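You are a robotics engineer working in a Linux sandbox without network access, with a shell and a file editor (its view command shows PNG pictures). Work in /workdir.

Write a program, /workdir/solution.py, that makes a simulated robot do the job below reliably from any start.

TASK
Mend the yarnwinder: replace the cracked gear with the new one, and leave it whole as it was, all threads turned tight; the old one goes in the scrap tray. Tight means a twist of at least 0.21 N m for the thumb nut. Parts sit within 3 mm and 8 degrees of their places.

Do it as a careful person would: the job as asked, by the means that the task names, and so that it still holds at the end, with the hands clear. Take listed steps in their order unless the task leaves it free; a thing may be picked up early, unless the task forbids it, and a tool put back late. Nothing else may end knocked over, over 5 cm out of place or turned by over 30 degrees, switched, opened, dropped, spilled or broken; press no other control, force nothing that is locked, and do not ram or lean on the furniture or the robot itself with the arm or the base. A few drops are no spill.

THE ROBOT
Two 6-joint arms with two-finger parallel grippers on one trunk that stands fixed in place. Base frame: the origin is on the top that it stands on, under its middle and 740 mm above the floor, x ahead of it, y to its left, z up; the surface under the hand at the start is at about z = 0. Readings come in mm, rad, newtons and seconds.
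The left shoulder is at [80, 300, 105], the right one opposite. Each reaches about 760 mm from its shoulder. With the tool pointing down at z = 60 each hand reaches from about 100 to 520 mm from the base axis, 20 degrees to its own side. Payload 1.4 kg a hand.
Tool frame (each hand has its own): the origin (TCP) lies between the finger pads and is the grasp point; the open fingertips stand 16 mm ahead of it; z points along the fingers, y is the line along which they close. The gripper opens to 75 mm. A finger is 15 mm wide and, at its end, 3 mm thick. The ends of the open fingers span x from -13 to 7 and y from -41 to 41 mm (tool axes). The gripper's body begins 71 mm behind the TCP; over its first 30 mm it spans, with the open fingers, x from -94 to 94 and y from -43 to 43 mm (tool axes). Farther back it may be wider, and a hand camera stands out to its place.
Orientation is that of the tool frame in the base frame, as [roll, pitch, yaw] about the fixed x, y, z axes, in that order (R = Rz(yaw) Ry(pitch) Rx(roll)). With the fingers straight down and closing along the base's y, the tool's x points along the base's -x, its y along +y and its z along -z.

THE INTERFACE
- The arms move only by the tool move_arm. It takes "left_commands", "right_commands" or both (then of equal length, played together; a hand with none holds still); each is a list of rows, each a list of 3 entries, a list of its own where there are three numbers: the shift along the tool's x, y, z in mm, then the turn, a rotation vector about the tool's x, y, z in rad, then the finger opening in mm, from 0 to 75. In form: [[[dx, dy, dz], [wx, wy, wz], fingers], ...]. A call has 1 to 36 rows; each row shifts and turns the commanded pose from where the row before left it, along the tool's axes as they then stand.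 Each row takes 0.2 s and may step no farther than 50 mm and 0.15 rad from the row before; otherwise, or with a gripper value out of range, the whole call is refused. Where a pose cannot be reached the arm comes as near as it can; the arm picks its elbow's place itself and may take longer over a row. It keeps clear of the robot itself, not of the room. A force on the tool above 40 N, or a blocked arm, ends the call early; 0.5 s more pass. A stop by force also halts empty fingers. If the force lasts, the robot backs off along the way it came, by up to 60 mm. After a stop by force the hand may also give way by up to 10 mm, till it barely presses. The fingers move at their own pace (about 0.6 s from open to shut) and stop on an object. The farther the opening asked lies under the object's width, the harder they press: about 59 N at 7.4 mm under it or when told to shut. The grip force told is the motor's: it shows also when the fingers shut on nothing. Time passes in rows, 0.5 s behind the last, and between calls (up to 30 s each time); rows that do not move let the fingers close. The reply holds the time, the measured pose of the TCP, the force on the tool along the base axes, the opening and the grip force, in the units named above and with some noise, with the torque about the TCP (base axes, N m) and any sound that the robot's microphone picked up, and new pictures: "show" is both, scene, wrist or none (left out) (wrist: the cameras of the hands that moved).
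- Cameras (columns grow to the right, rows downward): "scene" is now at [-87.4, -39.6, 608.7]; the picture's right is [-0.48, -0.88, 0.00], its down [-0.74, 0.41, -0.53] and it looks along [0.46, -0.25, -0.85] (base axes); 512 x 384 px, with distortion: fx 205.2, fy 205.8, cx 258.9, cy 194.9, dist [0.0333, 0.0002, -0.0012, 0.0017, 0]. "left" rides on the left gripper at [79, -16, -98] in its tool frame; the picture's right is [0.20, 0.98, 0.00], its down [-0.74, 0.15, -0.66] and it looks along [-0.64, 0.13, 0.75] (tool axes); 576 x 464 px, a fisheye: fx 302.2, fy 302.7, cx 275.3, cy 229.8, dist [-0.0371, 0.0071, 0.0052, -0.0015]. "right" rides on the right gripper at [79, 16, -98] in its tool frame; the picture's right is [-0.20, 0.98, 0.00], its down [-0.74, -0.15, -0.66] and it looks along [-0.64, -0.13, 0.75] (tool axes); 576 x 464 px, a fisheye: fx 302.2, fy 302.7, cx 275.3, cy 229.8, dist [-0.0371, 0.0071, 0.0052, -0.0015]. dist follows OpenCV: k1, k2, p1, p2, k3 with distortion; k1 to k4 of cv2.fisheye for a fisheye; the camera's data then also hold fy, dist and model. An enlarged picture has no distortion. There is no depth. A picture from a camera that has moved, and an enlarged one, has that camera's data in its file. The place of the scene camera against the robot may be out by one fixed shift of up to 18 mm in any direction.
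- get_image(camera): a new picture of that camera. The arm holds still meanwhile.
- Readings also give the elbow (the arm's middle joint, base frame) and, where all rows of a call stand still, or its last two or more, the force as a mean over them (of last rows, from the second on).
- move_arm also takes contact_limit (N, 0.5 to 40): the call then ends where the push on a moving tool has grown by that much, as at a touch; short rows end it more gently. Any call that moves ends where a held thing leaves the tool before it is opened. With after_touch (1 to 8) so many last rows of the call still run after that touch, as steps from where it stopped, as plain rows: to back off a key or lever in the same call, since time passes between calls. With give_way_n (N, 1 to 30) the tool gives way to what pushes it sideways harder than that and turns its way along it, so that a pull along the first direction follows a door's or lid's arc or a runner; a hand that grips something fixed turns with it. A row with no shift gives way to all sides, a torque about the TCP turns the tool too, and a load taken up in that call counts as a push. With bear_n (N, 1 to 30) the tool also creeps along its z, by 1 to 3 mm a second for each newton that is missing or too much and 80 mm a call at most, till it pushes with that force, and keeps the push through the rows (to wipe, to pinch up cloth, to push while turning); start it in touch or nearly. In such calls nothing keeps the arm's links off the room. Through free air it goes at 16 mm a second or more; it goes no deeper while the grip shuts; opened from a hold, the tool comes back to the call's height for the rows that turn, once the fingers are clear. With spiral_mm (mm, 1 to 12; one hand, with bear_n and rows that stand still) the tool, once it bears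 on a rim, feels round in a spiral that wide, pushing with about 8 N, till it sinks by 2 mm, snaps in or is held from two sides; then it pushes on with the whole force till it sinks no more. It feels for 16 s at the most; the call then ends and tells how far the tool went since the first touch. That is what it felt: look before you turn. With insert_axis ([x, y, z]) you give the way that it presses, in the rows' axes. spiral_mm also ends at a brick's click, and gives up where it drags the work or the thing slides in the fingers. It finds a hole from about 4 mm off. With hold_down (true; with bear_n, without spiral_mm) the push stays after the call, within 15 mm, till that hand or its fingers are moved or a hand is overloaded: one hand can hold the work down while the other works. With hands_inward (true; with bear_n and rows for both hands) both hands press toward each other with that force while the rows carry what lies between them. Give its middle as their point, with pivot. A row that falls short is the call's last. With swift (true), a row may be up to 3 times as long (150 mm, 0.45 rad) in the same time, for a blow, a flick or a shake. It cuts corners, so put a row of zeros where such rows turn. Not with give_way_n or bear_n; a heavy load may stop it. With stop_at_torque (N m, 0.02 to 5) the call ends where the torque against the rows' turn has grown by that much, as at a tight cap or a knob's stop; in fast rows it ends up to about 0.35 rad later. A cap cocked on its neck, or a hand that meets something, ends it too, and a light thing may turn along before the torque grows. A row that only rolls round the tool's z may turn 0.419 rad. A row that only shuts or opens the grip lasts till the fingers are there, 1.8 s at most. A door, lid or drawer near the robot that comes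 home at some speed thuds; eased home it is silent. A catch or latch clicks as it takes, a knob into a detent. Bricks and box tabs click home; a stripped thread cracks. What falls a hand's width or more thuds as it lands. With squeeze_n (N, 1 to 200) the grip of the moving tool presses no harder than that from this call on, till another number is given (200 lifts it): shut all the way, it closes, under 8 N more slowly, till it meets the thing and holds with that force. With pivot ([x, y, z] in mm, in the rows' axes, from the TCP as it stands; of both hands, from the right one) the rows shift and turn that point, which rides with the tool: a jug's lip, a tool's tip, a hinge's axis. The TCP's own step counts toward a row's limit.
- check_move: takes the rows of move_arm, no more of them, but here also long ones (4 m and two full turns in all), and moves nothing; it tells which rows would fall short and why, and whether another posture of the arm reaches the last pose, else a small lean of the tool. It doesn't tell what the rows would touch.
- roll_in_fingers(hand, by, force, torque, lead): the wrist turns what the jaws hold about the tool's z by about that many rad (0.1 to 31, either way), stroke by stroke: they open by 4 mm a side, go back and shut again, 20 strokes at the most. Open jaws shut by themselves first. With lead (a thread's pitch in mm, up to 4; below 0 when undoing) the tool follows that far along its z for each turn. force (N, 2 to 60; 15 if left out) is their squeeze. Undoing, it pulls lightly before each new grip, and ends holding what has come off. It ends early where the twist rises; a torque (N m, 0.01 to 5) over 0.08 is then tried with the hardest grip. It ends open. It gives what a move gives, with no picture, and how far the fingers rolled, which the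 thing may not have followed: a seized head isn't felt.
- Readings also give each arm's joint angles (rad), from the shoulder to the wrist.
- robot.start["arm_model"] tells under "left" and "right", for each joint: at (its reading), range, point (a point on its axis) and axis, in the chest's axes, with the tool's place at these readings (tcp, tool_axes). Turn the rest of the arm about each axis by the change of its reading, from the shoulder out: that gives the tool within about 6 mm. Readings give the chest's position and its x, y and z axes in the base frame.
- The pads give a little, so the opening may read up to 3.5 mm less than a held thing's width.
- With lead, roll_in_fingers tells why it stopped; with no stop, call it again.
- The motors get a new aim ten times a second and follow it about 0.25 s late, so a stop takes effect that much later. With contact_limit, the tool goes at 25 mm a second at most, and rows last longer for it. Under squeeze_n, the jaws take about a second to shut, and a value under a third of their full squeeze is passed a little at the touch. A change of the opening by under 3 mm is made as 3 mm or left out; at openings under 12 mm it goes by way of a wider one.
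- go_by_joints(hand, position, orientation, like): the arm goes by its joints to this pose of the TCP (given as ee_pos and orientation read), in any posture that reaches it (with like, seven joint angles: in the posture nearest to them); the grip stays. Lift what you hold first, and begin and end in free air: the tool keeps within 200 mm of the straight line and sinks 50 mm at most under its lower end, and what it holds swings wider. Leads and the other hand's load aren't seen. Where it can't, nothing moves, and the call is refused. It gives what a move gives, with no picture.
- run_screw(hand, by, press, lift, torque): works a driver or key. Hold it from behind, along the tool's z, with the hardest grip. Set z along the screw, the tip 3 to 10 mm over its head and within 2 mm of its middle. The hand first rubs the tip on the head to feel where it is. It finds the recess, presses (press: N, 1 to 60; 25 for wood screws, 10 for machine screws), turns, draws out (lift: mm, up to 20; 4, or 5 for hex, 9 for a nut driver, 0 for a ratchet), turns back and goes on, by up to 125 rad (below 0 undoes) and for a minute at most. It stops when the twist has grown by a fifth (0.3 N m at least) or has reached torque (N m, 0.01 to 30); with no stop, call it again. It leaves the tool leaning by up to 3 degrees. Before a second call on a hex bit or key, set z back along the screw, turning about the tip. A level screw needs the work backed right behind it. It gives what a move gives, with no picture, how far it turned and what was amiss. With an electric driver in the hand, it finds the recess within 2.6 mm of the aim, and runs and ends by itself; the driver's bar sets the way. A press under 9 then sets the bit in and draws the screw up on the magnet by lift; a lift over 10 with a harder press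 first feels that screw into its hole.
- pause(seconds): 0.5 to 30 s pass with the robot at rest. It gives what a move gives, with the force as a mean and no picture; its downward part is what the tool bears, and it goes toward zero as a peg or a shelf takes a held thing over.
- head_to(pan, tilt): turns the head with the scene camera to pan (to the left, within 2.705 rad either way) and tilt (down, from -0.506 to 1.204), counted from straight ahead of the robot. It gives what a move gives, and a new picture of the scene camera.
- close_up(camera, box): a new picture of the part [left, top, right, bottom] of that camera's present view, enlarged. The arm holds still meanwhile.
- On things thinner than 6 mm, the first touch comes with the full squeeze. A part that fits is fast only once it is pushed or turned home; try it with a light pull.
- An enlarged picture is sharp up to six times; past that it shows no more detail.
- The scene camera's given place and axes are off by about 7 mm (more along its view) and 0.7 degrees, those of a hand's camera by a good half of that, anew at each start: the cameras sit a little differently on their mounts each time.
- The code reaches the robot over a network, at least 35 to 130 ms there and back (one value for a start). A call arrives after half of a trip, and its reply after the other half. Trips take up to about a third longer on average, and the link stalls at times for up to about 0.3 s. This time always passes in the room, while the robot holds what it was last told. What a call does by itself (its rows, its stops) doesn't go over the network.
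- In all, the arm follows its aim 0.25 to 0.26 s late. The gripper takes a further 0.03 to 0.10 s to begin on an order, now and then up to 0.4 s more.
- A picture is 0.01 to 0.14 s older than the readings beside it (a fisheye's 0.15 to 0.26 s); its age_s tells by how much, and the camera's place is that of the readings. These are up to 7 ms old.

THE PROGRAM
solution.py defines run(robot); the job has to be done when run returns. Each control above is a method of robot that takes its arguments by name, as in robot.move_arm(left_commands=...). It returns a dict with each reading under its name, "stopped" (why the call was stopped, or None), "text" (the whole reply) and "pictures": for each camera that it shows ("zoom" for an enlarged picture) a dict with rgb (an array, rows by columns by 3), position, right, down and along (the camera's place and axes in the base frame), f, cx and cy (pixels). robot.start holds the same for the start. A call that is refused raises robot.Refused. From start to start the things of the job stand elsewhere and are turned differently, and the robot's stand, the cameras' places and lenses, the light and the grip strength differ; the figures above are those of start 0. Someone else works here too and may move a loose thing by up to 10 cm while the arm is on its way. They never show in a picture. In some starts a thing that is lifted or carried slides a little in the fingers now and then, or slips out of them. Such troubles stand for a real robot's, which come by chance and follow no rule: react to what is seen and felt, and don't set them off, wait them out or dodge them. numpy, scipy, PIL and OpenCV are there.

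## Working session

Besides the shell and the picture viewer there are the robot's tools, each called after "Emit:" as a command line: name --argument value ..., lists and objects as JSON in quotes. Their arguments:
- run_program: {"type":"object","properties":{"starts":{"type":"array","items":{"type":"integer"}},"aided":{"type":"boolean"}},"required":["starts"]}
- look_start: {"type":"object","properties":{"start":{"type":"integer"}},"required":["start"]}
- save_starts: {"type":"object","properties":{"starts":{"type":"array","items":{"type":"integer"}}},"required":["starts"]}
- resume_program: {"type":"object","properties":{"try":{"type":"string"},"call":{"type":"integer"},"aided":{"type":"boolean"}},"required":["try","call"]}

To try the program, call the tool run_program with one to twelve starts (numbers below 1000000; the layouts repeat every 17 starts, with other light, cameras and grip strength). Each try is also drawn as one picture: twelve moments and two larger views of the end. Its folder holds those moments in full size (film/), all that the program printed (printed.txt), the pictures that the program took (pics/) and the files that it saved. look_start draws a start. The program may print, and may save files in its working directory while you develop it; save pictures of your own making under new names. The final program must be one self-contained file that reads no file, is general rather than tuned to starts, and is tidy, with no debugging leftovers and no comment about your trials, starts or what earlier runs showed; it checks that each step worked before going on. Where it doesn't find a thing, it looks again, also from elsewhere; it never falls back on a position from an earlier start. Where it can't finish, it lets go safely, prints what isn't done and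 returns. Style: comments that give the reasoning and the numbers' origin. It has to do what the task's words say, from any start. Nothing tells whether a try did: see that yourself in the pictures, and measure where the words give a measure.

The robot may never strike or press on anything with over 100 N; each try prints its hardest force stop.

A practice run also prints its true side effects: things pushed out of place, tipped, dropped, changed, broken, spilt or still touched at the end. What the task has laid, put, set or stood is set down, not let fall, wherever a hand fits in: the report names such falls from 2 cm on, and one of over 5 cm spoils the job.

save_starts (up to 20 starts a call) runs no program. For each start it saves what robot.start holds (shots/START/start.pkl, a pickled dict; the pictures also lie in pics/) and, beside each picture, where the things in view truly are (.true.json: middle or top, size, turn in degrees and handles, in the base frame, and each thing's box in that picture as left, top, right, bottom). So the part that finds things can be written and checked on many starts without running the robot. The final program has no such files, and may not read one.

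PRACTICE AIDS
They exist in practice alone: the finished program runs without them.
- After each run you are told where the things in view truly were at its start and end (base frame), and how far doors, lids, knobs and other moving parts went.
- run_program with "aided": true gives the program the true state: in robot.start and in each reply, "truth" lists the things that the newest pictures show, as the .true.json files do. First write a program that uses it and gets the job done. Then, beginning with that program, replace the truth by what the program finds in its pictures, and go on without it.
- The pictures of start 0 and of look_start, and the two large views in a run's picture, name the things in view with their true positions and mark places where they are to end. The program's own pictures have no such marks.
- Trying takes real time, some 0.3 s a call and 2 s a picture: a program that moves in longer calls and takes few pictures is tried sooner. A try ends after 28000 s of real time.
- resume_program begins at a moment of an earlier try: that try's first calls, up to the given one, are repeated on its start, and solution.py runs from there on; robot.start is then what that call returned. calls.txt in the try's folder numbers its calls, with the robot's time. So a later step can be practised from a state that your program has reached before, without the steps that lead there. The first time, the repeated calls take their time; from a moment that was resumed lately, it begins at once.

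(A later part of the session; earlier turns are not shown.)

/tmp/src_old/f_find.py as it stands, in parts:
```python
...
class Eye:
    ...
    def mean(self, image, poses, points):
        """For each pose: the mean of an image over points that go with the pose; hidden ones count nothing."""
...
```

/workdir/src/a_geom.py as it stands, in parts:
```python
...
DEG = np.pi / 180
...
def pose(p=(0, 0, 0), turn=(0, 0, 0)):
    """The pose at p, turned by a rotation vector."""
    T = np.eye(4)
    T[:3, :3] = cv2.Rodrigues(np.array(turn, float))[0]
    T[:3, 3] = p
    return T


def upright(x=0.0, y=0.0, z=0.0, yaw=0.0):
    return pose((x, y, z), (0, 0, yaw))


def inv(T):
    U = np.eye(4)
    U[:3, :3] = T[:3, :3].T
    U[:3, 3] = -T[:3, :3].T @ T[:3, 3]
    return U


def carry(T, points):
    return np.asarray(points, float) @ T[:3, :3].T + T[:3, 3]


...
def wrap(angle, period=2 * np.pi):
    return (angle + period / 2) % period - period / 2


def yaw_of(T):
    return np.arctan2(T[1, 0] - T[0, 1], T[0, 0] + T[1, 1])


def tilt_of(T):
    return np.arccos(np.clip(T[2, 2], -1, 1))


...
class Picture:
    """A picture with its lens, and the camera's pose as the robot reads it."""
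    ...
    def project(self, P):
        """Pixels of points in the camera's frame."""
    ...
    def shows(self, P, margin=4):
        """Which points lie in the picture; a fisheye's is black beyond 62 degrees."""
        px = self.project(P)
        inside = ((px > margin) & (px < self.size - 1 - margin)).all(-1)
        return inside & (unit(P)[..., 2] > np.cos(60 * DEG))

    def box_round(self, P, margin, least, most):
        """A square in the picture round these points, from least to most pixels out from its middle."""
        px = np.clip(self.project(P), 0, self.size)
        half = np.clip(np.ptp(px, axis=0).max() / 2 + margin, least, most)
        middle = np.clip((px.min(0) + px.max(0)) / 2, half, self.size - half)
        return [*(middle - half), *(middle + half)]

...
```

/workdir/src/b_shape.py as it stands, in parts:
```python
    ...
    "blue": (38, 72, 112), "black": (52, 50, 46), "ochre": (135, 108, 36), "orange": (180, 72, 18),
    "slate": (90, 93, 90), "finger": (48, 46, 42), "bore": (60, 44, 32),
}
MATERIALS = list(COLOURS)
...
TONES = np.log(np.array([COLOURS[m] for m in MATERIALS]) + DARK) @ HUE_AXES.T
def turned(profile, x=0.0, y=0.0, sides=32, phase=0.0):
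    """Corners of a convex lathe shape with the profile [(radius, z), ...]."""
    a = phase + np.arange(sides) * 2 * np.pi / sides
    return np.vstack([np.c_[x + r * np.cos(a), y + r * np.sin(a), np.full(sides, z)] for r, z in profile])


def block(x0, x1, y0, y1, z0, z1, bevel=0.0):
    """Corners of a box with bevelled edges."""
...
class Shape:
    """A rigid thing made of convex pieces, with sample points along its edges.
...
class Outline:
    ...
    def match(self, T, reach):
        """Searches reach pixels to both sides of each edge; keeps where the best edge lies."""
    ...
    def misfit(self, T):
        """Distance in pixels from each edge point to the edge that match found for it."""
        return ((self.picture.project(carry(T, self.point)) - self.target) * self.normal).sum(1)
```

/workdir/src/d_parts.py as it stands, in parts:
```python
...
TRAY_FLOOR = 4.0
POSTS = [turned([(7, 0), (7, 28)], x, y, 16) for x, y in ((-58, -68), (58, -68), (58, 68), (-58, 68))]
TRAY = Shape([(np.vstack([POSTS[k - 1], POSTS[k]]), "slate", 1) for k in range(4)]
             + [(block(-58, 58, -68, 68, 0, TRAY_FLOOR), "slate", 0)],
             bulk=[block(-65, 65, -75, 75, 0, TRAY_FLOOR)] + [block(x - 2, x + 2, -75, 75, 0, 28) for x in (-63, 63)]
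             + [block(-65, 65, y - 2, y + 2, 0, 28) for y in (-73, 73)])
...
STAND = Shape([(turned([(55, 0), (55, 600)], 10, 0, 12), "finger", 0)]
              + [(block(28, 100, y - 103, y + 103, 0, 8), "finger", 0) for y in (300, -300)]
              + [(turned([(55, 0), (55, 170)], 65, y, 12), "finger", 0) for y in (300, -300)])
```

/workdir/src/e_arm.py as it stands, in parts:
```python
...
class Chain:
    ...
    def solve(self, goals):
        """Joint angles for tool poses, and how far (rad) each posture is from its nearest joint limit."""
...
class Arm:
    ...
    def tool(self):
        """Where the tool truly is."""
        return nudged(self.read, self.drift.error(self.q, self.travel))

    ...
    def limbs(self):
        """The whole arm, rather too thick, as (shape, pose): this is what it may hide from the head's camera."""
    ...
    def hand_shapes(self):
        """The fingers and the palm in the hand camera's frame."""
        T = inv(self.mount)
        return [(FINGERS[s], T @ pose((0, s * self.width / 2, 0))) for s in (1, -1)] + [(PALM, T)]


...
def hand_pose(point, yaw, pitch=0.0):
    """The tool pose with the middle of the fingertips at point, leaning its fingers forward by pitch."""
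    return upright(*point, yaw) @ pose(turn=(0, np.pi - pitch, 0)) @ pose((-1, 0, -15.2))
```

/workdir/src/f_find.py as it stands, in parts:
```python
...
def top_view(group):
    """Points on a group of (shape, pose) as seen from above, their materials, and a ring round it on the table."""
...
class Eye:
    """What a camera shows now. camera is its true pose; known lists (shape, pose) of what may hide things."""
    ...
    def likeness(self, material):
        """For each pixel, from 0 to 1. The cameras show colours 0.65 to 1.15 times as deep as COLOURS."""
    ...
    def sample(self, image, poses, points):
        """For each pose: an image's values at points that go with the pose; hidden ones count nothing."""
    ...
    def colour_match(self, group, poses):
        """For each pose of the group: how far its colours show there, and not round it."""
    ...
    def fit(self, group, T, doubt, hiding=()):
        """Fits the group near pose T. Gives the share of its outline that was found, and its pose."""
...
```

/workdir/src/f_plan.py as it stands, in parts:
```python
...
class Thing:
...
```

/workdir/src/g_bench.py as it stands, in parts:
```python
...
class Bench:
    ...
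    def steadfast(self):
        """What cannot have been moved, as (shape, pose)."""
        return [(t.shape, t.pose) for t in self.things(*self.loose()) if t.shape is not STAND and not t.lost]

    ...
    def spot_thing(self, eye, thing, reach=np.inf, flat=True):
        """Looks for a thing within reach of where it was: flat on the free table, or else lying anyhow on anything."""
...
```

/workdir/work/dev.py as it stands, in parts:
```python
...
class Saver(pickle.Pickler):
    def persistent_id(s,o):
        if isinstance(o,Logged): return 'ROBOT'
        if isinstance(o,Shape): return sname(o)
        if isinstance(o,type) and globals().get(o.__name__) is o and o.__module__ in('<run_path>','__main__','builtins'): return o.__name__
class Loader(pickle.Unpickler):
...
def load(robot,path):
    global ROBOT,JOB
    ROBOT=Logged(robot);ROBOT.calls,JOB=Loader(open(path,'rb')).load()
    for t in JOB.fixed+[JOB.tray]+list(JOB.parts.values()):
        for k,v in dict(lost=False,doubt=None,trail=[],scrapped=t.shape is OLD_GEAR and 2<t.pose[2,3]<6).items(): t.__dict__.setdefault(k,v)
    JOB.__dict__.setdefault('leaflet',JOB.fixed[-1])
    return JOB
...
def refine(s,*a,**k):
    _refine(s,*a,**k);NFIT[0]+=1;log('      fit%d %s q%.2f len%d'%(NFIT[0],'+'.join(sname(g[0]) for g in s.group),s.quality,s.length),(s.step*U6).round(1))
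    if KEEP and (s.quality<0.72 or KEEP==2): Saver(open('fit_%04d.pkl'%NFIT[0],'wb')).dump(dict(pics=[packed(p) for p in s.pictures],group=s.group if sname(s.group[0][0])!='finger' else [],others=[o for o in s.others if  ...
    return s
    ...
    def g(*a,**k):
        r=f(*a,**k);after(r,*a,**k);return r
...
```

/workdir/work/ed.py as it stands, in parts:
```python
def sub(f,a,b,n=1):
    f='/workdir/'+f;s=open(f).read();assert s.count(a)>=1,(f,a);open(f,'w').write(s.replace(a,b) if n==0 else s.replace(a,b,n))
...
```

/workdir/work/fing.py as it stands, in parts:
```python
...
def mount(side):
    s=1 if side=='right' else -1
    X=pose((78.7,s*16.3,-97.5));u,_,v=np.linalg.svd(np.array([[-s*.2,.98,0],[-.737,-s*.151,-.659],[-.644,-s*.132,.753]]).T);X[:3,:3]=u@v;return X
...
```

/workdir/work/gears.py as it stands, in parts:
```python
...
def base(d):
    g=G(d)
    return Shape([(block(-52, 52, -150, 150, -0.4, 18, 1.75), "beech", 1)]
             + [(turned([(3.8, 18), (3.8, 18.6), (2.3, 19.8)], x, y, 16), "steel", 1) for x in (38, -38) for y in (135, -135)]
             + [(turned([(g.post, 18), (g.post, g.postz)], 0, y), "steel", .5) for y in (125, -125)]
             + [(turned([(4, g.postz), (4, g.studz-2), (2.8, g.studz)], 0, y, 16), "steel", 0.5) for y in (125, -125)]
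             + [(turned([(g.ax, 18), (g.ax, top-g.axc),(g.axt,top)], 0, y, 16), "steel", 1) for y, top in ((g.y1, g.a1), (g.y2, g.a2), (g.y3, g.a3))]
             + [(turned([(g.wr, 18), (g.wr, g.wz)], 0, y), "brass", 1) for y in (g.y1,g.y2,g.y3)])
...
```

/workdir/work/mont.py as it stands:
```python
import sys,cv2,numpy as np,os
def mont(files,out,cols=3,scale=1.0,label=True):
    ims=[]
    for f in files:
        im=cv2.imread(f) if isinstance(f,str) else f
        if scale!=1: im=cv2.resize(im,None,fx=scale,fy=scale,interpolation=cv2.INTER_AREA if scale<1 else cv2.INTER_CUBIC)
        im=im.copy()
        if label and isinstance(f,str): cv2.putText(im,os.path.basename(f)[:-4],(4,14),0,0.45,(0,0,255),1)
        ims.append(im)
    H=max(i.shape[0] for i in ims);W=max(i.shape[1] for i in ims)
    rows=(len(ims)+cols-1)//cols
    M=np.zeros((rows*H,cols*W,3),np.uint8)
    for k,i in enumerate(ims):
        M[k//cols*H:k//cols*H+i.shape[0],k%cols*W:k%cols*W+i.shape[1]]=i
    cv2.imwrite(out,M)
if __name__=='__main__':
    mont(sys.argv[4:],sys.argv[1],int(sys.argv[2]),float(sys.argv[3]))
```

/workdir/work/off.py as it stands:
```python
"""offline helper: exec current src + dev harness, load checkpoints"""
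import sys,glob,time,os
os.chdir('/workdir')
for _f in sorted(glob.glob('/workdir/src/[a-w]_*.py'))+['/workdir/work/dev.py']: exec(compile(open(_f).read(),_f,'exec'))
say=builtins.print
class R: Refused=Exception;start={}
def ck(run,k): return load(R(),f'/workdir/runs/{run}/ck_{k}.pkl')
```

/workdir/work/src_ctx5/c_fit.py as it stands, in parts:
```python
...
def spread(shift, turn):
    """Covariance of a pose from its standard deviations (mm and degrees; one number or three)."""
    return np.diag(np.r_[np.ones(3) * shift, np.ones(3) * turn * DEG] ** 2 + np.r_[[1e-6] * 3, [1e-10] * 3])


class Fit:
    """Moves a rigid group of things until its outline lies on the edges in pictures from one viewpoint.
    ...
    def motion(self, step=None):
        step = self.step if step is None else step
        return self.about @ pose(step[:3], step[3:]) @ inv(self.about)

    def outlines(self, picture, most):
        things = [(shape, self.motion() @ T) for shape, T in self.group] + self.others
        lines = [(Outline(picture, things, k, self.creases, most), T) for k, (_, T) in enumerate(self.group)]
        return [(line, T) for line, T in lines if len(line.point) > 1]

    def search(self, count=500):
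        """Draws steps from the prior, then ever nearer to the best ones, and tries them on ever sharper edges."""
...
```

View /workdir/work/a.png

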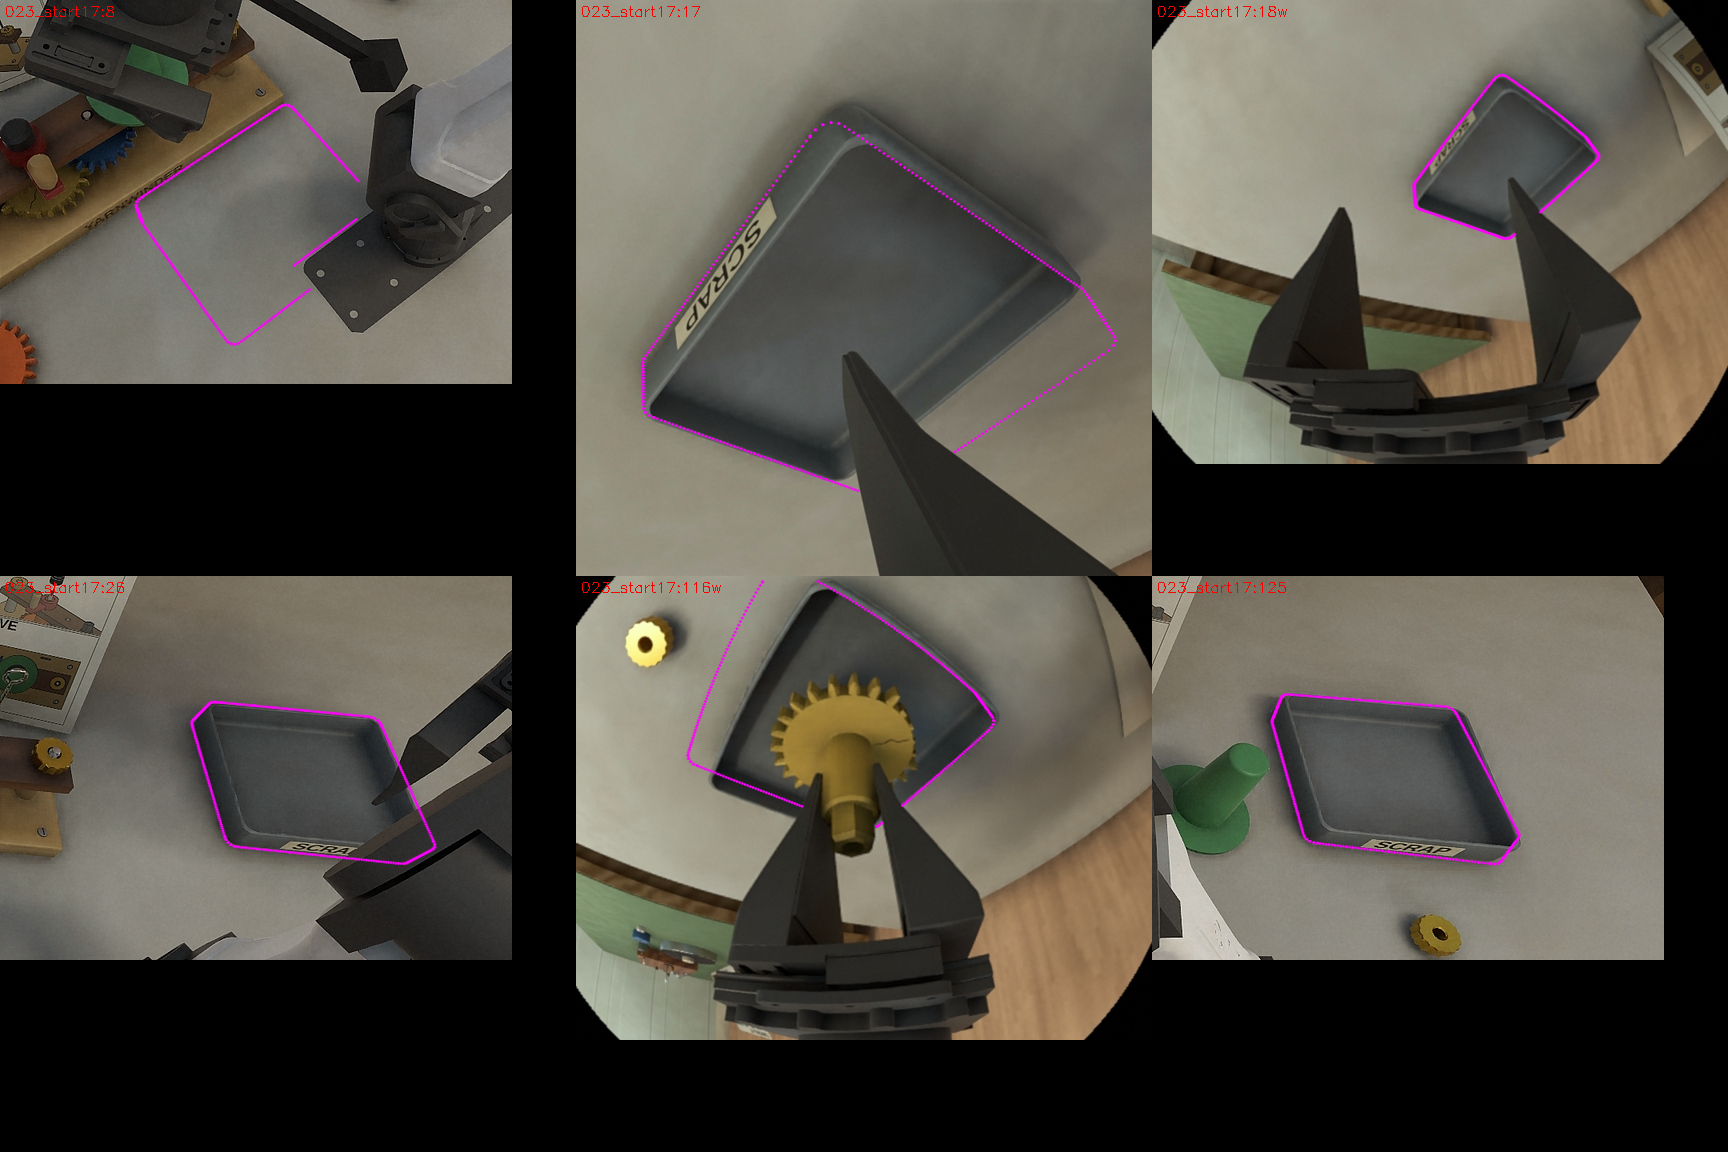

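```bash
cd /workdir && ls runs/023_start17/pics | head -30; head -c 700 runs/023_start17/pics/000_scene.json; sed -n 15,46p runs/023_start17/calls.txt | cut -c1-110; ls work/*.py | tr '\n' ' '
```

```text
000_left.json
000_left.png
000_right.json
000_right.png
000_scene.json
000_scene.png
001_scene.json
001_scene.png
002_zoom.json
002_zoom.png
003_scene.json
003_scene.png
007_left.json
007_left.png
008_zoom.json
008_zoom.png
011_left.json
011_left.png
012_right.json
012_right.png
013_zoom.json
013_zoom.png
017_right.json
017_right.png
018_scene.json
018_scene.png
019_right.json
019_right.png
020_zoom.json
020_zoom.png
{"position": [-92.6, -53.6, 612.1], "right": [-0.6219, -0.7831, 0.0], "down": [-0.6472, 0.5139, -0.5631], "along": [0.441, -0.3502, -0.8264], "f": 197.1, "cx": 258.9, "cy": 194.9, "fy": 197.6, "dist": [0.0333, 0.0002, -0.0012, 0.0017, 0], "model": "radial", "age_s": 0.02}15 26.2 s get_image
16 26.7 s get_image
17 27.4 s close_up
18 27.5 s get_image
19 29.2 s close_up
20 29.3 s close_up
21 29.5 s close_up
22 29.6 s get_image
23 31.5 s get_image
24 37.6 s move_arm
25 37.6 s get_image
26 39.4 s close_up
27 39.5 s close_up
28 39.6 s close_up
29 39.8 s get_image
30 41.7 s close_up
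31 41.9 s close_up
32 42.1 s close_up
33 43.3 s head_to
34 43.4 s get_image
35 43.4 s close_up
36 45.4 s close_up
37 45.5 s close_up
38 45.7 s close_up
39 47.2 s head_to
40 47.2 s get_image
41 47.3 s close_up
42 49.4 s close_up
43 49.5 s close_up
44 49.6 s close_up
45 50.1 s get_image
46 55.4 s move_arm
work/armfit.py work/bundle.py work/dev.py work/droplib.py work/dry.py work/ed.py work/ex1.py work/ex2.py work/ex3.py work/ex4.py work/ex5.py work/ex6.py work/ex7.py work/ex8.py work/exlib.py work/fing.py work/fv.py work/gears.py work/gears2.py work/gears3.py work/gears4.py work/gears5.py work/kin.py work/lf.py work/model0.py work/mont.py work/off.py work/sv.py work/t1.py work/t10.py work/t11.py work/t12.py work/t2.py work/t3.py work/t4.py work/t5.py work/t6.py work/t7.py work/t8.py work/t9.py work/tones.py work/tt.py work/vis.py work/wind.py 
```

```bash
cd /workdir && cat > work/trayset.py <<'EOF'
from off import *
import json,types
def pic(run,name):
    d=json.load(open(f'runs/{run}/pics/{name}.json'));d['rgb']=cv2.imread(f'runs/{run}/pics/{name}.png')[...,::-1];return Picture(d)
def eyes_of(run):
    job=ck(run,'00');last=ROBOT.calls;true=job.base.pose@upright(40,-370);out=[]
    for f in sorted(glob.glob(f'runs/{run}/pics/*.png')):
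        n=os.path.basename(f)[:-4];k,cam=n.split('_')
        if cam=='zoom' or int(k)>last or int(k)<8: continue
        p=pic(run,n);known=job.steadfast()+[(STAND,np.eye(4))]
        if cam=='scene':
            camera=p.read@job.head_error
            for a in job.arms:
                o=50*DEG*np.sign(a.chain.point[0][1]);a.read=hand_pose(a.chain.point[0]*(1,1,0)+(220*np.cos(o),220*np.sin(o),140),o,10*DEG);a.q=a.chain.solve(a.read)[0][0]
        else:
            a=job.arms[cam=='left'];nominal=inv(a.mount)
            nominal=pose((78.7,16.3*(1 if cam=='right' else -1),-97.5));nominal[:3,:3]=a.mount[:3,:3]
            a.read=p.read@inv(nominal);a.q=a.chain.solve(a.read)[0][0];a.width=75;camera=a.tool@a.mount
            known+=[(s,camera@T) for s,T in a.hand_shapes()]
        P=carry(inv(camera)@true,TRAY.corners)
        if p.shows(P).mean()>0.99 and np.linalg.norm(P,axis=1).mean()<950: out.append((run+':'+n,cam,p,camera,known,true,job))
    return out
RUNS=['023_start%d'%s for s in (17,18,19,21,23,24,26,27,28,29,30,33)]
if __name__=='__main__':
    ims=[]
    for run in RUNS:
        es=eyes_of(run);say(run,len(es),[e[0][-9:] for e in es])
        for name,cam,p,camera,known,true,job in [e for e in es if e[1]=='scene'][-1:]+[e for e in es if e[1]!='scene'][-1:]:
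            eye=Eye(None,cam,p,camera,known);box=np.array(p.box_round(carry(inv(camera)@true,TRAY.corners),25,45,180)).astype(int)
            cut=lambda im:cv2.resize(im[box[1]:box[3],box[0]:box[2]],(190,190))
            m=eye.likeness(MATERIALS.index('slate'))
            ims.append(np.hstack([cut(p.rgb[...,::-1].astype(np.uint8)),cut(np.repeat((m*255).astype(np.uint8)[...,None],3,2))]))
    while len(ims)%4: ims.append(ims[0]*0)
    cv2.imwrite('work/a.png',np.vstack([np.hstack(ims[i:i+4]) for i in range(0,len(ims),4)]))
EOF
cd work && OMP_NUM_THREADS=1 python3 trayset.py 2>&1 | cut -c1-60
```

```text
Traceback (most recent call last):
  File "/workdir/work/trayset.py", line 27, in <module>
    es=eyes_of(run);say(run,len(es),[e[0][-9:] for e in es])
  File "/workdir/work/trayset.py", line 6, in eyes_of
    job=ck(run,'00');last=ROBOT.calls;true=job.base.pose@upr
                          ^^^^^^^^^^^
AttributeError: 'NoneType' object has no attribute 'calls'
```

View /workdir/work/a.png

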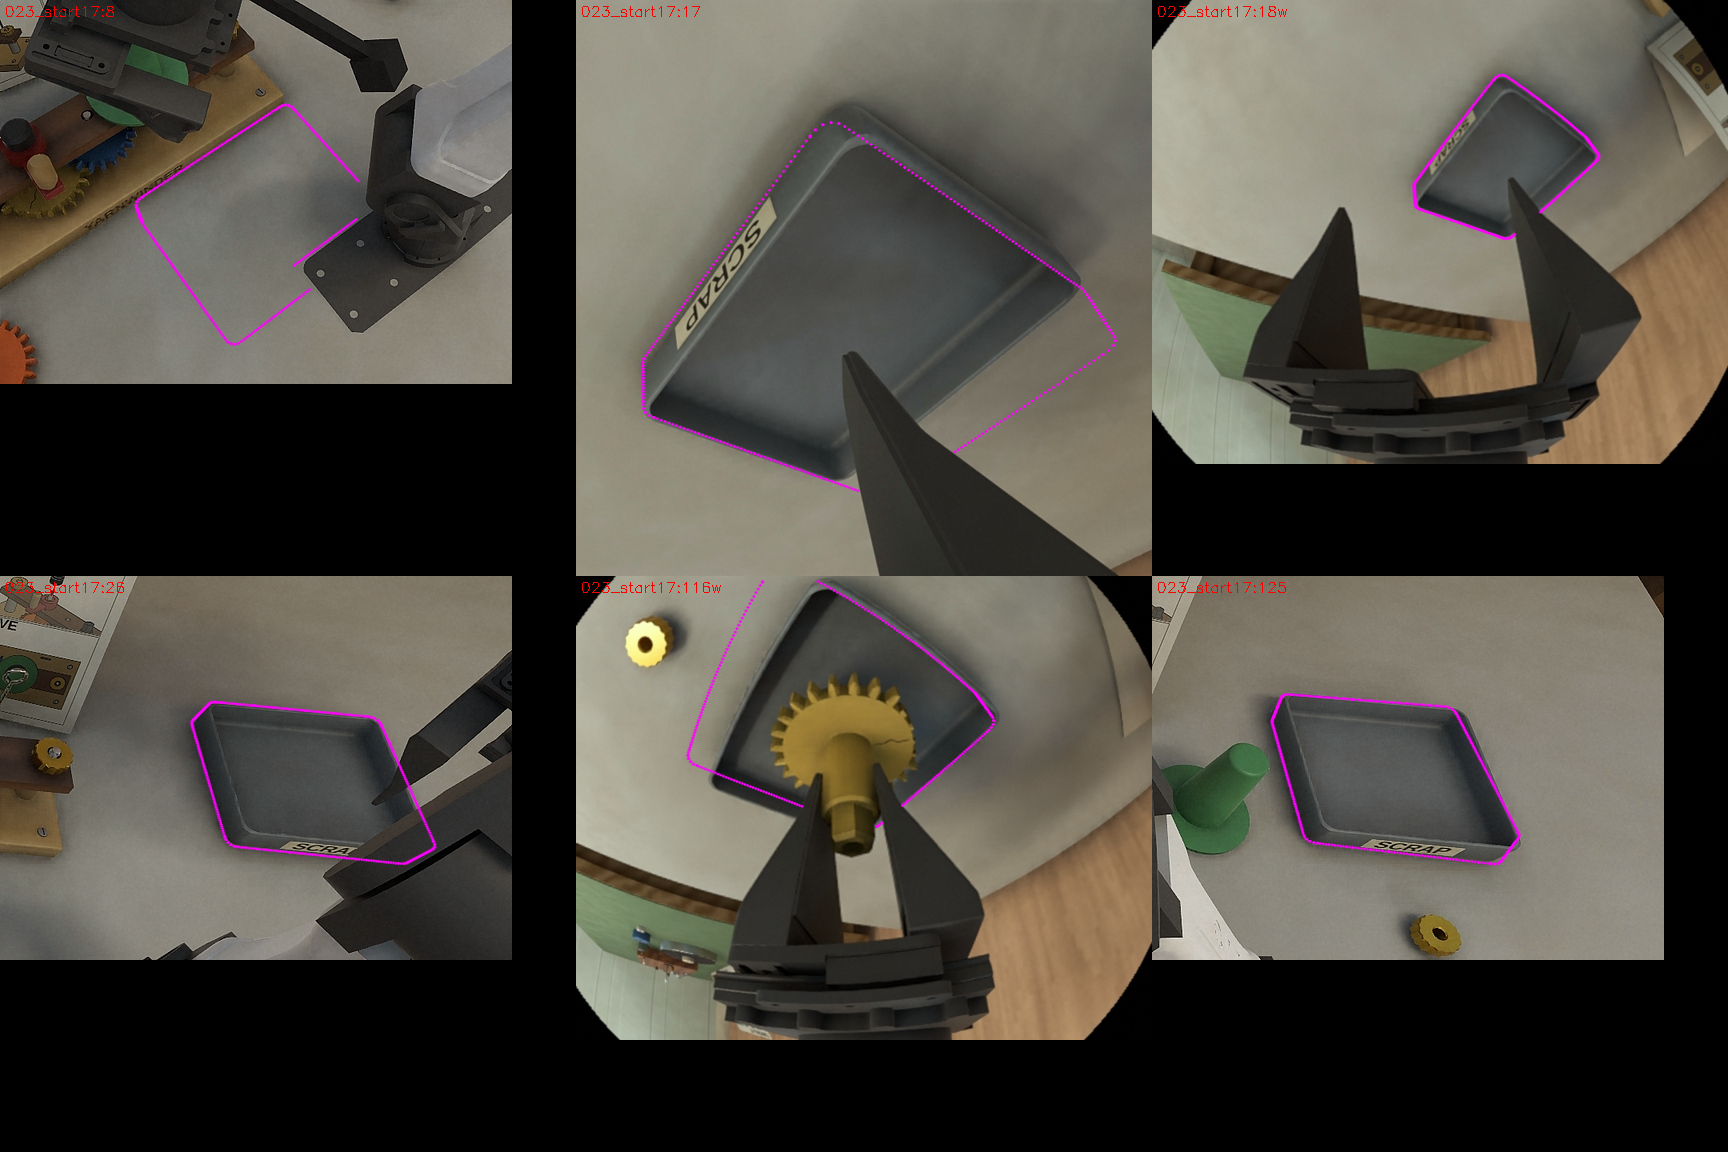

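```bash
cd /workdir && sed -i 's/last=ROBOT.calls/last=job.robot.calls/' work/trayset.py && cd work && OMP_NUM_THREADS=1 python3 trayset.py 2>&1 | cut -c1-60
```

```text
023_start17 10 [':011_left', '012_right', '018_scene', '021_
023_start18 28 ['008_scene', '009_scene', '011_scene', '012_
023_start19 17 ['008_scene', '009_scene', '011_scene', '012_
023_start21 10 ['008_scene', '009_scene', '011_scene', '012_
023_start23 14 ['008_scene', '009_scene', '011_scene', '012_
023_start24 24 ['008_scene', '009_scene', '011_scene', '012_
023_start26 11 ['008_scene', '009_scene', '011_scene', '012_
023_start27 20 ['008_scene', '009_scene', ':015_left', '016_
023_start28 24 ['008_scene', '009_scene', '011_scene', '012_
023_start29 5 [':012_left', '013_right', '019_scene', '022_s
023_start30 33 ['008_scene', '009_scene', ':015_left', '016_
023_start33 16 ['008_scene', '009_scene', '011_scene', '012_
```

View /workdir/work/a.png

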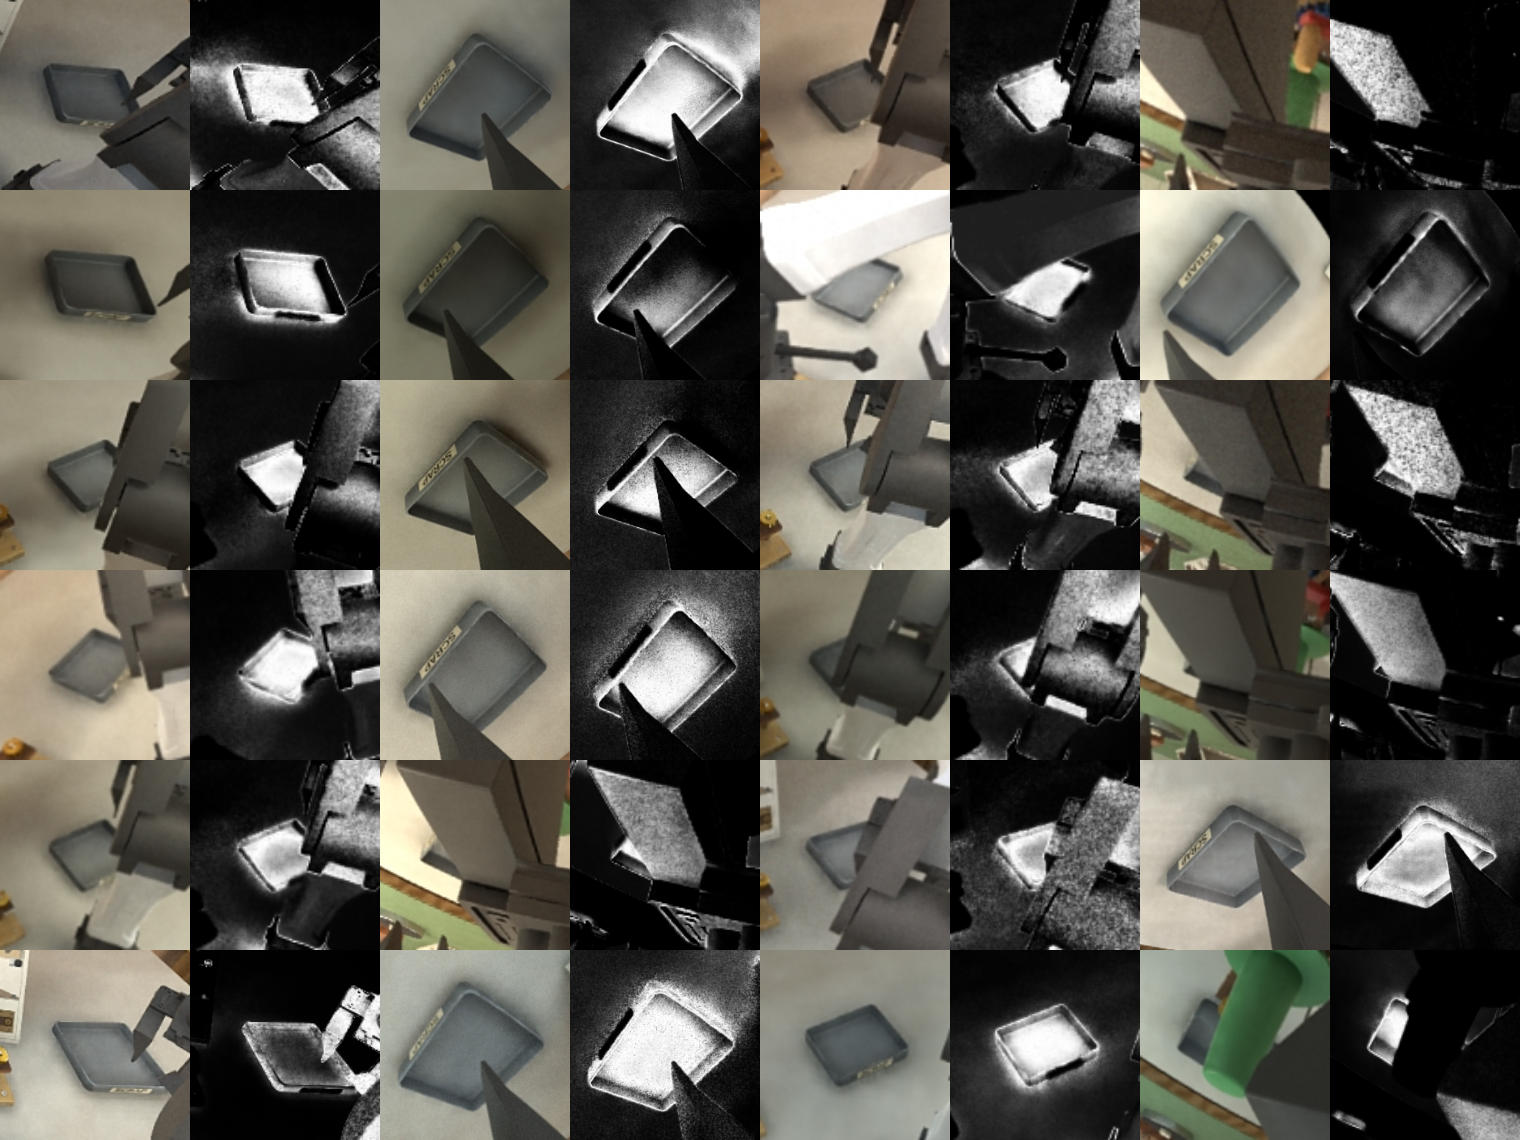

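```bash
cd /workdir && cat > work/t13.py <<'EOF'
from trayset import *
import off
def tray(a,b,r,h,taper=0):
    P=[np.vstack([turned([(r-taper,0),(r,h)],x,y,16)]) for x,y in ((-a+r,-b+r),(a-r,-b+r),(a-r,b-r),(-a+r,b-r))]
    return Shape([(np.vstack([P[k-1],P[k]]),'slate',1) for k in range(4)]+[(block(-a+r,a-r,-b+r,b-r,0,4),'slate',0)])
off.KEEP=False
E=[e for run in RUNS for e in eyes_of(run)]
good=[];tones=[]
for name,cam,p,camera,known,true,job in E:
    K=[(s,inv(camera)@T) for s,T in known]
    f=Fit([p],[(TRAY,inv(camera)@true)],K,inv(camera)@true,spread((6,6,4),(1.5,1.5,2))).search().refine()
    bare=Fit([p],f.group,[],f.about,f.doubt);sh,wh=(sum(l.weight.sum() for l,_ in g.outlines(p,200)) for g in (f,bare))
    if f.quality>0.8 and sh>0.75*wh:
        good.append((name,cam,p,K,f.motion()@inv(camera)@true,f.quality))
        eye=Eye(None,cam,p,camera,known);T=(camera@good[-1][4])[None];pts=top_view([(TRAY,np.eye(4))])[0]
        v=np.stack([eye.sample(eye.tone[...,k],T,pts)[0] for k in range(3)],1);v=v[v[:,2]!=0];tones.append(np.percentile(v,[15,50,85],axis=0))
say(len(E),len(good),sum(g[1]=='scene' for g in good));tones=np.array(tones)
say('model',TONES[MATERIALS.index('slate')]-TONES[0]);np.set_printoptions(precision=3)
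for c in ('scene','right'): t=tones[[g[1]==c for g in good]];say(c,'15/50/85',np.median(t,0).tolist(),'spread of medians',t[:,1].std(0))
pickle.dump([g[0] for g in good],open('work/traygood.pkl','wb'))
close=[g for g in good if g[1]!='scene'][::2]
for dims in [(65,75,7,28),(64,74,7,28),(65,74,7,28),(64,75,7,28),(65,75,9,28),(65,75,5,28),(65,75,7,26),(65,75,7,30),(65,75,7,28,2)]:
    S=tray(*dims);r=[]
    for name,cam,p,K,T,q in close:
        f=Fit([p],[(S,T)],K,T,spread(5,2)).refine();res=np.concatenate([(l.match(f.motion()@U,3),l.misfit(f.motion()@U)[l.found])[1] for l,U in f.outlines(p,400)]);r.append((f.quality,np.median(abs(res)),f.step[2]))
    say(dims,np.mean(r,0))
EOF
cd work && OMP_NUM_THREADS=1 python3 t13.py 2>&1 | cut -c1-260
```

```text
212 32 29
model [-0.04 -0.08 -0.28]
scene 15/50/85 [[-0.04000005068779003, -0.08257877883911131, -0.4492498397827145], [-0.032549646854400587, -0.06819224739074702, -0.3426323890686036], [-0.023203561782837008, -0.058622724151611336, -0.293676986694336]] spread of medians [0.01  0.01  0.078]
right 15/50/85 [[-0.029187139654159523, -0.0667584754943848, -0.5504209327697758], [-0.021290720939636125, -0.05624758529663096, -0.3809939861297611], [-0.014113016605377088, -0.046790142059326245, -0.33049633026123065]] spread of medians [0.001 0.003 0.087]
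(65, 75, 7, 28) [ 0.86   0.25  -0.604]
(64, 74, 7, 28) [0.847 0.27  1.998]
(65, 74, 7, 28) [0.864 0.257 1.113]
(64, 75, 7, 28) [0.851 0.314 0.592]
(65, 75, 9, 28) [0.808 0.278 0.6  ]
(65, 75, 5, 28) [ 0.853  0.264 -1.642]
(65, 75, 7, 26) [0.866 0.189 1.204]
(65, 75, 7, 30) [ 0.818  0.23  -2.279]
(65, 75, 7, 28, 2) [0.859 0.207 1.123]
```

```bash
cd /workdir && cp -r src work/src_ctx6 && cat work/ed.py && python3 - <<'EOF'
import sys;sys.path.insert(0,'/workdir/work')
from ed import *
sub('b_shape','"slate": (90, 93, 90)','"slate": (75, 77, 73)')
sub('d_parts','POSTS = [turned([(7, 0), (7, 28)], x, y, 16)','POSTS = [turned([(6.5, 0), (7, 26), (5.5, 28)], x, y, 16)')
EOF
cat > work/t14.py <<'EOF'
from trayset import *
import off
off.KEEP=False
def fakesnap(robot,name,box=None): return robot
off.snap=fakesnap
part=int(sys.argv[1]);res=[]
for run in RUNS[part::2]:
  for name,cam,p,camera,known,true,job in eyes_of(run):
    if cam=='scene':
        if int(name[-9:-6])<22: continue
        known=known+[a.limbs() for a in job.arms]
    K=[(s,inv(camera)@T) for s,T in known]
    fs=[Fit([p],[(TRAY,inv(camera)@true)],k,inv(camera)@true,spread(1,1)) for k in (K,[])]
    sh,wh=(sum(l.weight.sum() for l,_ in g.outlines(p,200)) for g in fs)
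    if sh<0.55*wh: continue
    eye=Eye(p,cam,p,camera,known);t=Thing('scrap tray',TRAY,job.base.pose);job.tray=None
    t0=time.time();ok=job.spot_thing(eye,t);d=inv(true)@t.pose
    right=ok and np.hypot(*d[:2,3])<20 and abs(wrap(yaw_of(d),np.pi))<0.1
    res.append((ok,right))
    if not right: say(name,'shown %.2f'%(sh/wh),'WRONG %s %.0f'%(d[:2,3],yaw_of(d)/DEG) if ok else 'none')
say(len(res),np.sum(res,0))
EOF
cd work; (OMP_NUM_THREADS=1 python3 t14.py 0 > t14a.txt 2>&1 & OMP_NUM_THREADS=1 python3 t14.py 1 > t14b.txt 2>&1; wait); cat t14a.txt t14b.txt | cut -c1-120
```

```text
def sub(f,a,b,n=1):
    f='/workdir/'+f;s=open(f).read();assert s.count(a)>=1,(f,a);open(f,'w').write(s.replace(a,b) if n==0 else s.replace(a,b,n))
def between(f,a,b,new):
    f='/workdir/'+f;s=open(f).read();i=s.index(a);j=s.index(b,i) if b else len(s);open(f,'w').write(s[:i]+new+s[j:])
023_start17:012_right shown 0.95 none
023_start19:026_right shown 0.89 none
023_start19:042_right shown 0.92 none
023_start19:046_scene shown 0.80 WRONG [-6.09  9.13] 89
023_start30:015_left shown 0.58 none
023_start30:016_right shown 0.93 none
023_start30:037_right shown 0.94 none
023_start30:145_right shown 0.93 none
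20 [13 12]
023_start18:093_left shown 0.56 WRONG [ 15.35 -23.87] 91
023_start21:025_right shown 1.00 none
023_start27:074_left shown 0.60 none
023_start29:013_right shown 0.91 none
11 [8 7]Traceback (most recent call last):
  File "<stdin>", line 3, in <module>
  File "/workdir/work/ed.py", line 2, in sub
    f='/workdir/'+f;s=open(f).read();assert s.count(a)>=1,(f,a);open(f,'w').write(s.replace(a,b) if n==0 else s.replace(a,b,n))
                      ~~~~^^^
FileNotFoundError: [Errno 2] No such file or directory: '/workdir/b_shape'
```

```bash
cd /workdir && cat > work/ed.py <<'EOF'
def _p(f): return '/workdir/'+f if '/' in f else '/workdir/src/'+f+'.py'
def sub(f,a,b,n=1):
    f=_p(f);s=open(f).read();assert s.count(a)>=1,(f,a);open(f,'w').write(s.replace(a,b) if n==0 else s.replace(a,b,n))
def between(f,a,b,new):
    f=_p(f);s=open(f).read();i=s.index(a);j=s.index(b,i) if b else len(s);open(f,'w').write(s[:i]+new+s[j:])
EOF
python3 - <<'EOF'
import sys;sys.path.insert(0,'/workdir/work')
from ed import *
sub('b_shape','"slate": (90, 93, 90)','"slate": (75, 77, 73)')
sub('d_parts','POSTS = [turned([(7, 0), (7, 28)], x, y, 16)','POSTS = [turned([(6.5, 0), (7, 26), (5.5, 28)], x, y, 16)')
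EOF
cd work; (OMP_NUM_THREADS=1 python3 t14.py 0 > t14a.txt 2>&1 & OMP_NUM_THREADS=1 python3 t14.py 1 > t14b.txt 2>&1; wait); cat t14a.txt t14b.txt | cut -c1-120; python3 mont.py a.png 3 0.7 ../runs/023_start17/pics/012_right.png ../runs/023_start19/pics/026_right.png ../runs/023_start19/pics/042_right.png ../runs/023_start30/pics/037_right.png ../runs/023_start21/pics/025_right.png ../runs/023_start29/pics/013_right.png
```

```text
023_start19:026_right shown 0.89 none
023_start19:042_right shown 0.90 none
023_start19:046_scene shown 0.81 WRONG [-5.79  9.54] 89
023_start30:015_left shown 0.59 none
023_start30:037_right shown 0.94 none
023_start30:081_left shown 0.56 WRONG [   3.77 -103.51] 82
023_start30:145_right shown 0.93 none
25 [20 18]
023_start21:025_right shown 1.00 none
023_start27:074_left shown 0.61 none
11 [9 9]
```

```bash
cd /workdir && cat > work/t15.py <<'EOF'
from trayset import *
import off
from vis import draw
off.KEEP=False
off.snap=lambda robot,name,box=None: robot
want=sys.argv[1:];ims=[]
for w in want:
  run='023_start'+w.split(':')[0]
  for name,cam,p,camera,known,true,job in eyes_of(run):
    if not name.startswith('023_start'+w): continue
    if cam=='scene': known=known+[a.limbs() for a in job.arms]
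    eye=Eye(p,cam,p,camera,known);t=Thing('scrap tray',TRAY,job.base.pose);job.tray=None
    tried=[];fit=eye.fit
    def spy(group,T,doubt,hiding=()):
        q,U=fit(group,T,doubt,hiding);tried.append((q,T@group[0][1],U@group[0][1]));return q,U
    eye.fit=spy;job.spot_thing(eye,t)
    say(name,'true score',eye.colour_match([(TRAY,np.eye(4))],true[None]))
    for q,T,U in tried: say('   q%.2f'%q,'from',(inv(true)@T)[:2,3],round(yaw_of(T)/DEG),'to',(inv(true)@U)[:3,3],round(yaw_of(U)/DEG),'tilt %.1f'%(tilt_of(U)/DEG))
    im=p.rgb[...,::-1].astype(np.uint8).copy()
    for q,T,U in tried[:1]+[(0,true,true)]:
        for x in p.project(carry(inv(camera)@U,TRAY.corners)): cv2.circle(im,tuple(x.astype(int)),1,(0,0,255) if q==0 else (0,255,0),-1)
    ims.append(cv2.resize(im,(512,400)))
while len(ims)%3: ims.append(ims[0]*0)
cv2.imwrite('work/a.png',np.vstack([np.hstack(ims[i:i+3]) for i in range(0,len(ims),3)]))
EOF
cd work; OMP_NUM_THREADS=1 python3 t15.py 19:026 19:042 19:046 30:037 21:025 30:081
```

```text
023_start19:026_right true score [0.33]
   q0.46 from [43.04 -9.21] 75 to [24.04 11.44  8.06] 89 tilt 0.2
   q0.55 from [43.04 -9.21] 0 to [22.1   2.24 -6.21] -1 tilt 1.3
   q0.12 from [43.04 -9.21] -30 to [15.63 -3.08 -3.68] -33 tilt 0.8
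023_start19:042_right true score [0.37]
   q0.34 from [29.04 -9.5 ] 90 to [26.37 -6.21 -1.02] 89 tilt 0.9
   q0.61 from [43.04 -9.21] 0 to [20.09  0.42 -5.34] 0 tilt 1.5
   q0.12 from [43.04 -9.21] 45 to [33.48 -2.02  0.27] 47 tilt 0.5
023_start19:046_scene true score [0.53]
   q0.73 from [15.04 -9.79] 90 to [-5.79  9.54 -0.99] 88 tilt 2.2
   q0.21 from [15.04 -9.79] -45 to [  3.57 -18.47  -0.06] -44 tilt 0.1
   q0.30 from [29.04 -9.5 ] 60 to [24.58 13.09 -0.39] 66 tilt 2.9
023_start30:037_right true score [0.42]
   q0.33 from [-3.26 25.95] 105 to [-4.32  2.13  0.71] 93 tilt 10.3
   q0.64 from [-3.25 11.95] 0 to [-1.8  -4.32 -4.01] -1 tilt 0.9
   q0.63 from [-3.25 11.95] 30 to [-3.32 -2.71 -1.53] -1 tilt 1.3
023_start21:025_right true score [0.37]
   q0.41 from [ 13.89 -13.69] 90 to [-21.74 -11.18  -0.01] 92 tilt 0.9
   q0.12 from [ 13.89 -13.69] 120 to [  3.73 -21.63  -1.97] 126 tilt 2.6
   q0.14 from [ 13.89 -13.69] -45 to [ 17.05 -16.71  -4.75] -55 tilt 3.5
023_start30:081_left true score [0.4]
   q0.18 from [-17.16 -72.07] 0 to [  1.56 -77.1    3.93] 4 tilt 1.2
   q0.00 from [-17.25  11.93] -15 to [-0.78  8.06  2.07] 1 tilt 1.4
   q0.75 from [-17.14 -86.07] 75 to [   3.77 -103.51   18.81] 82 tilt 3.8
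```

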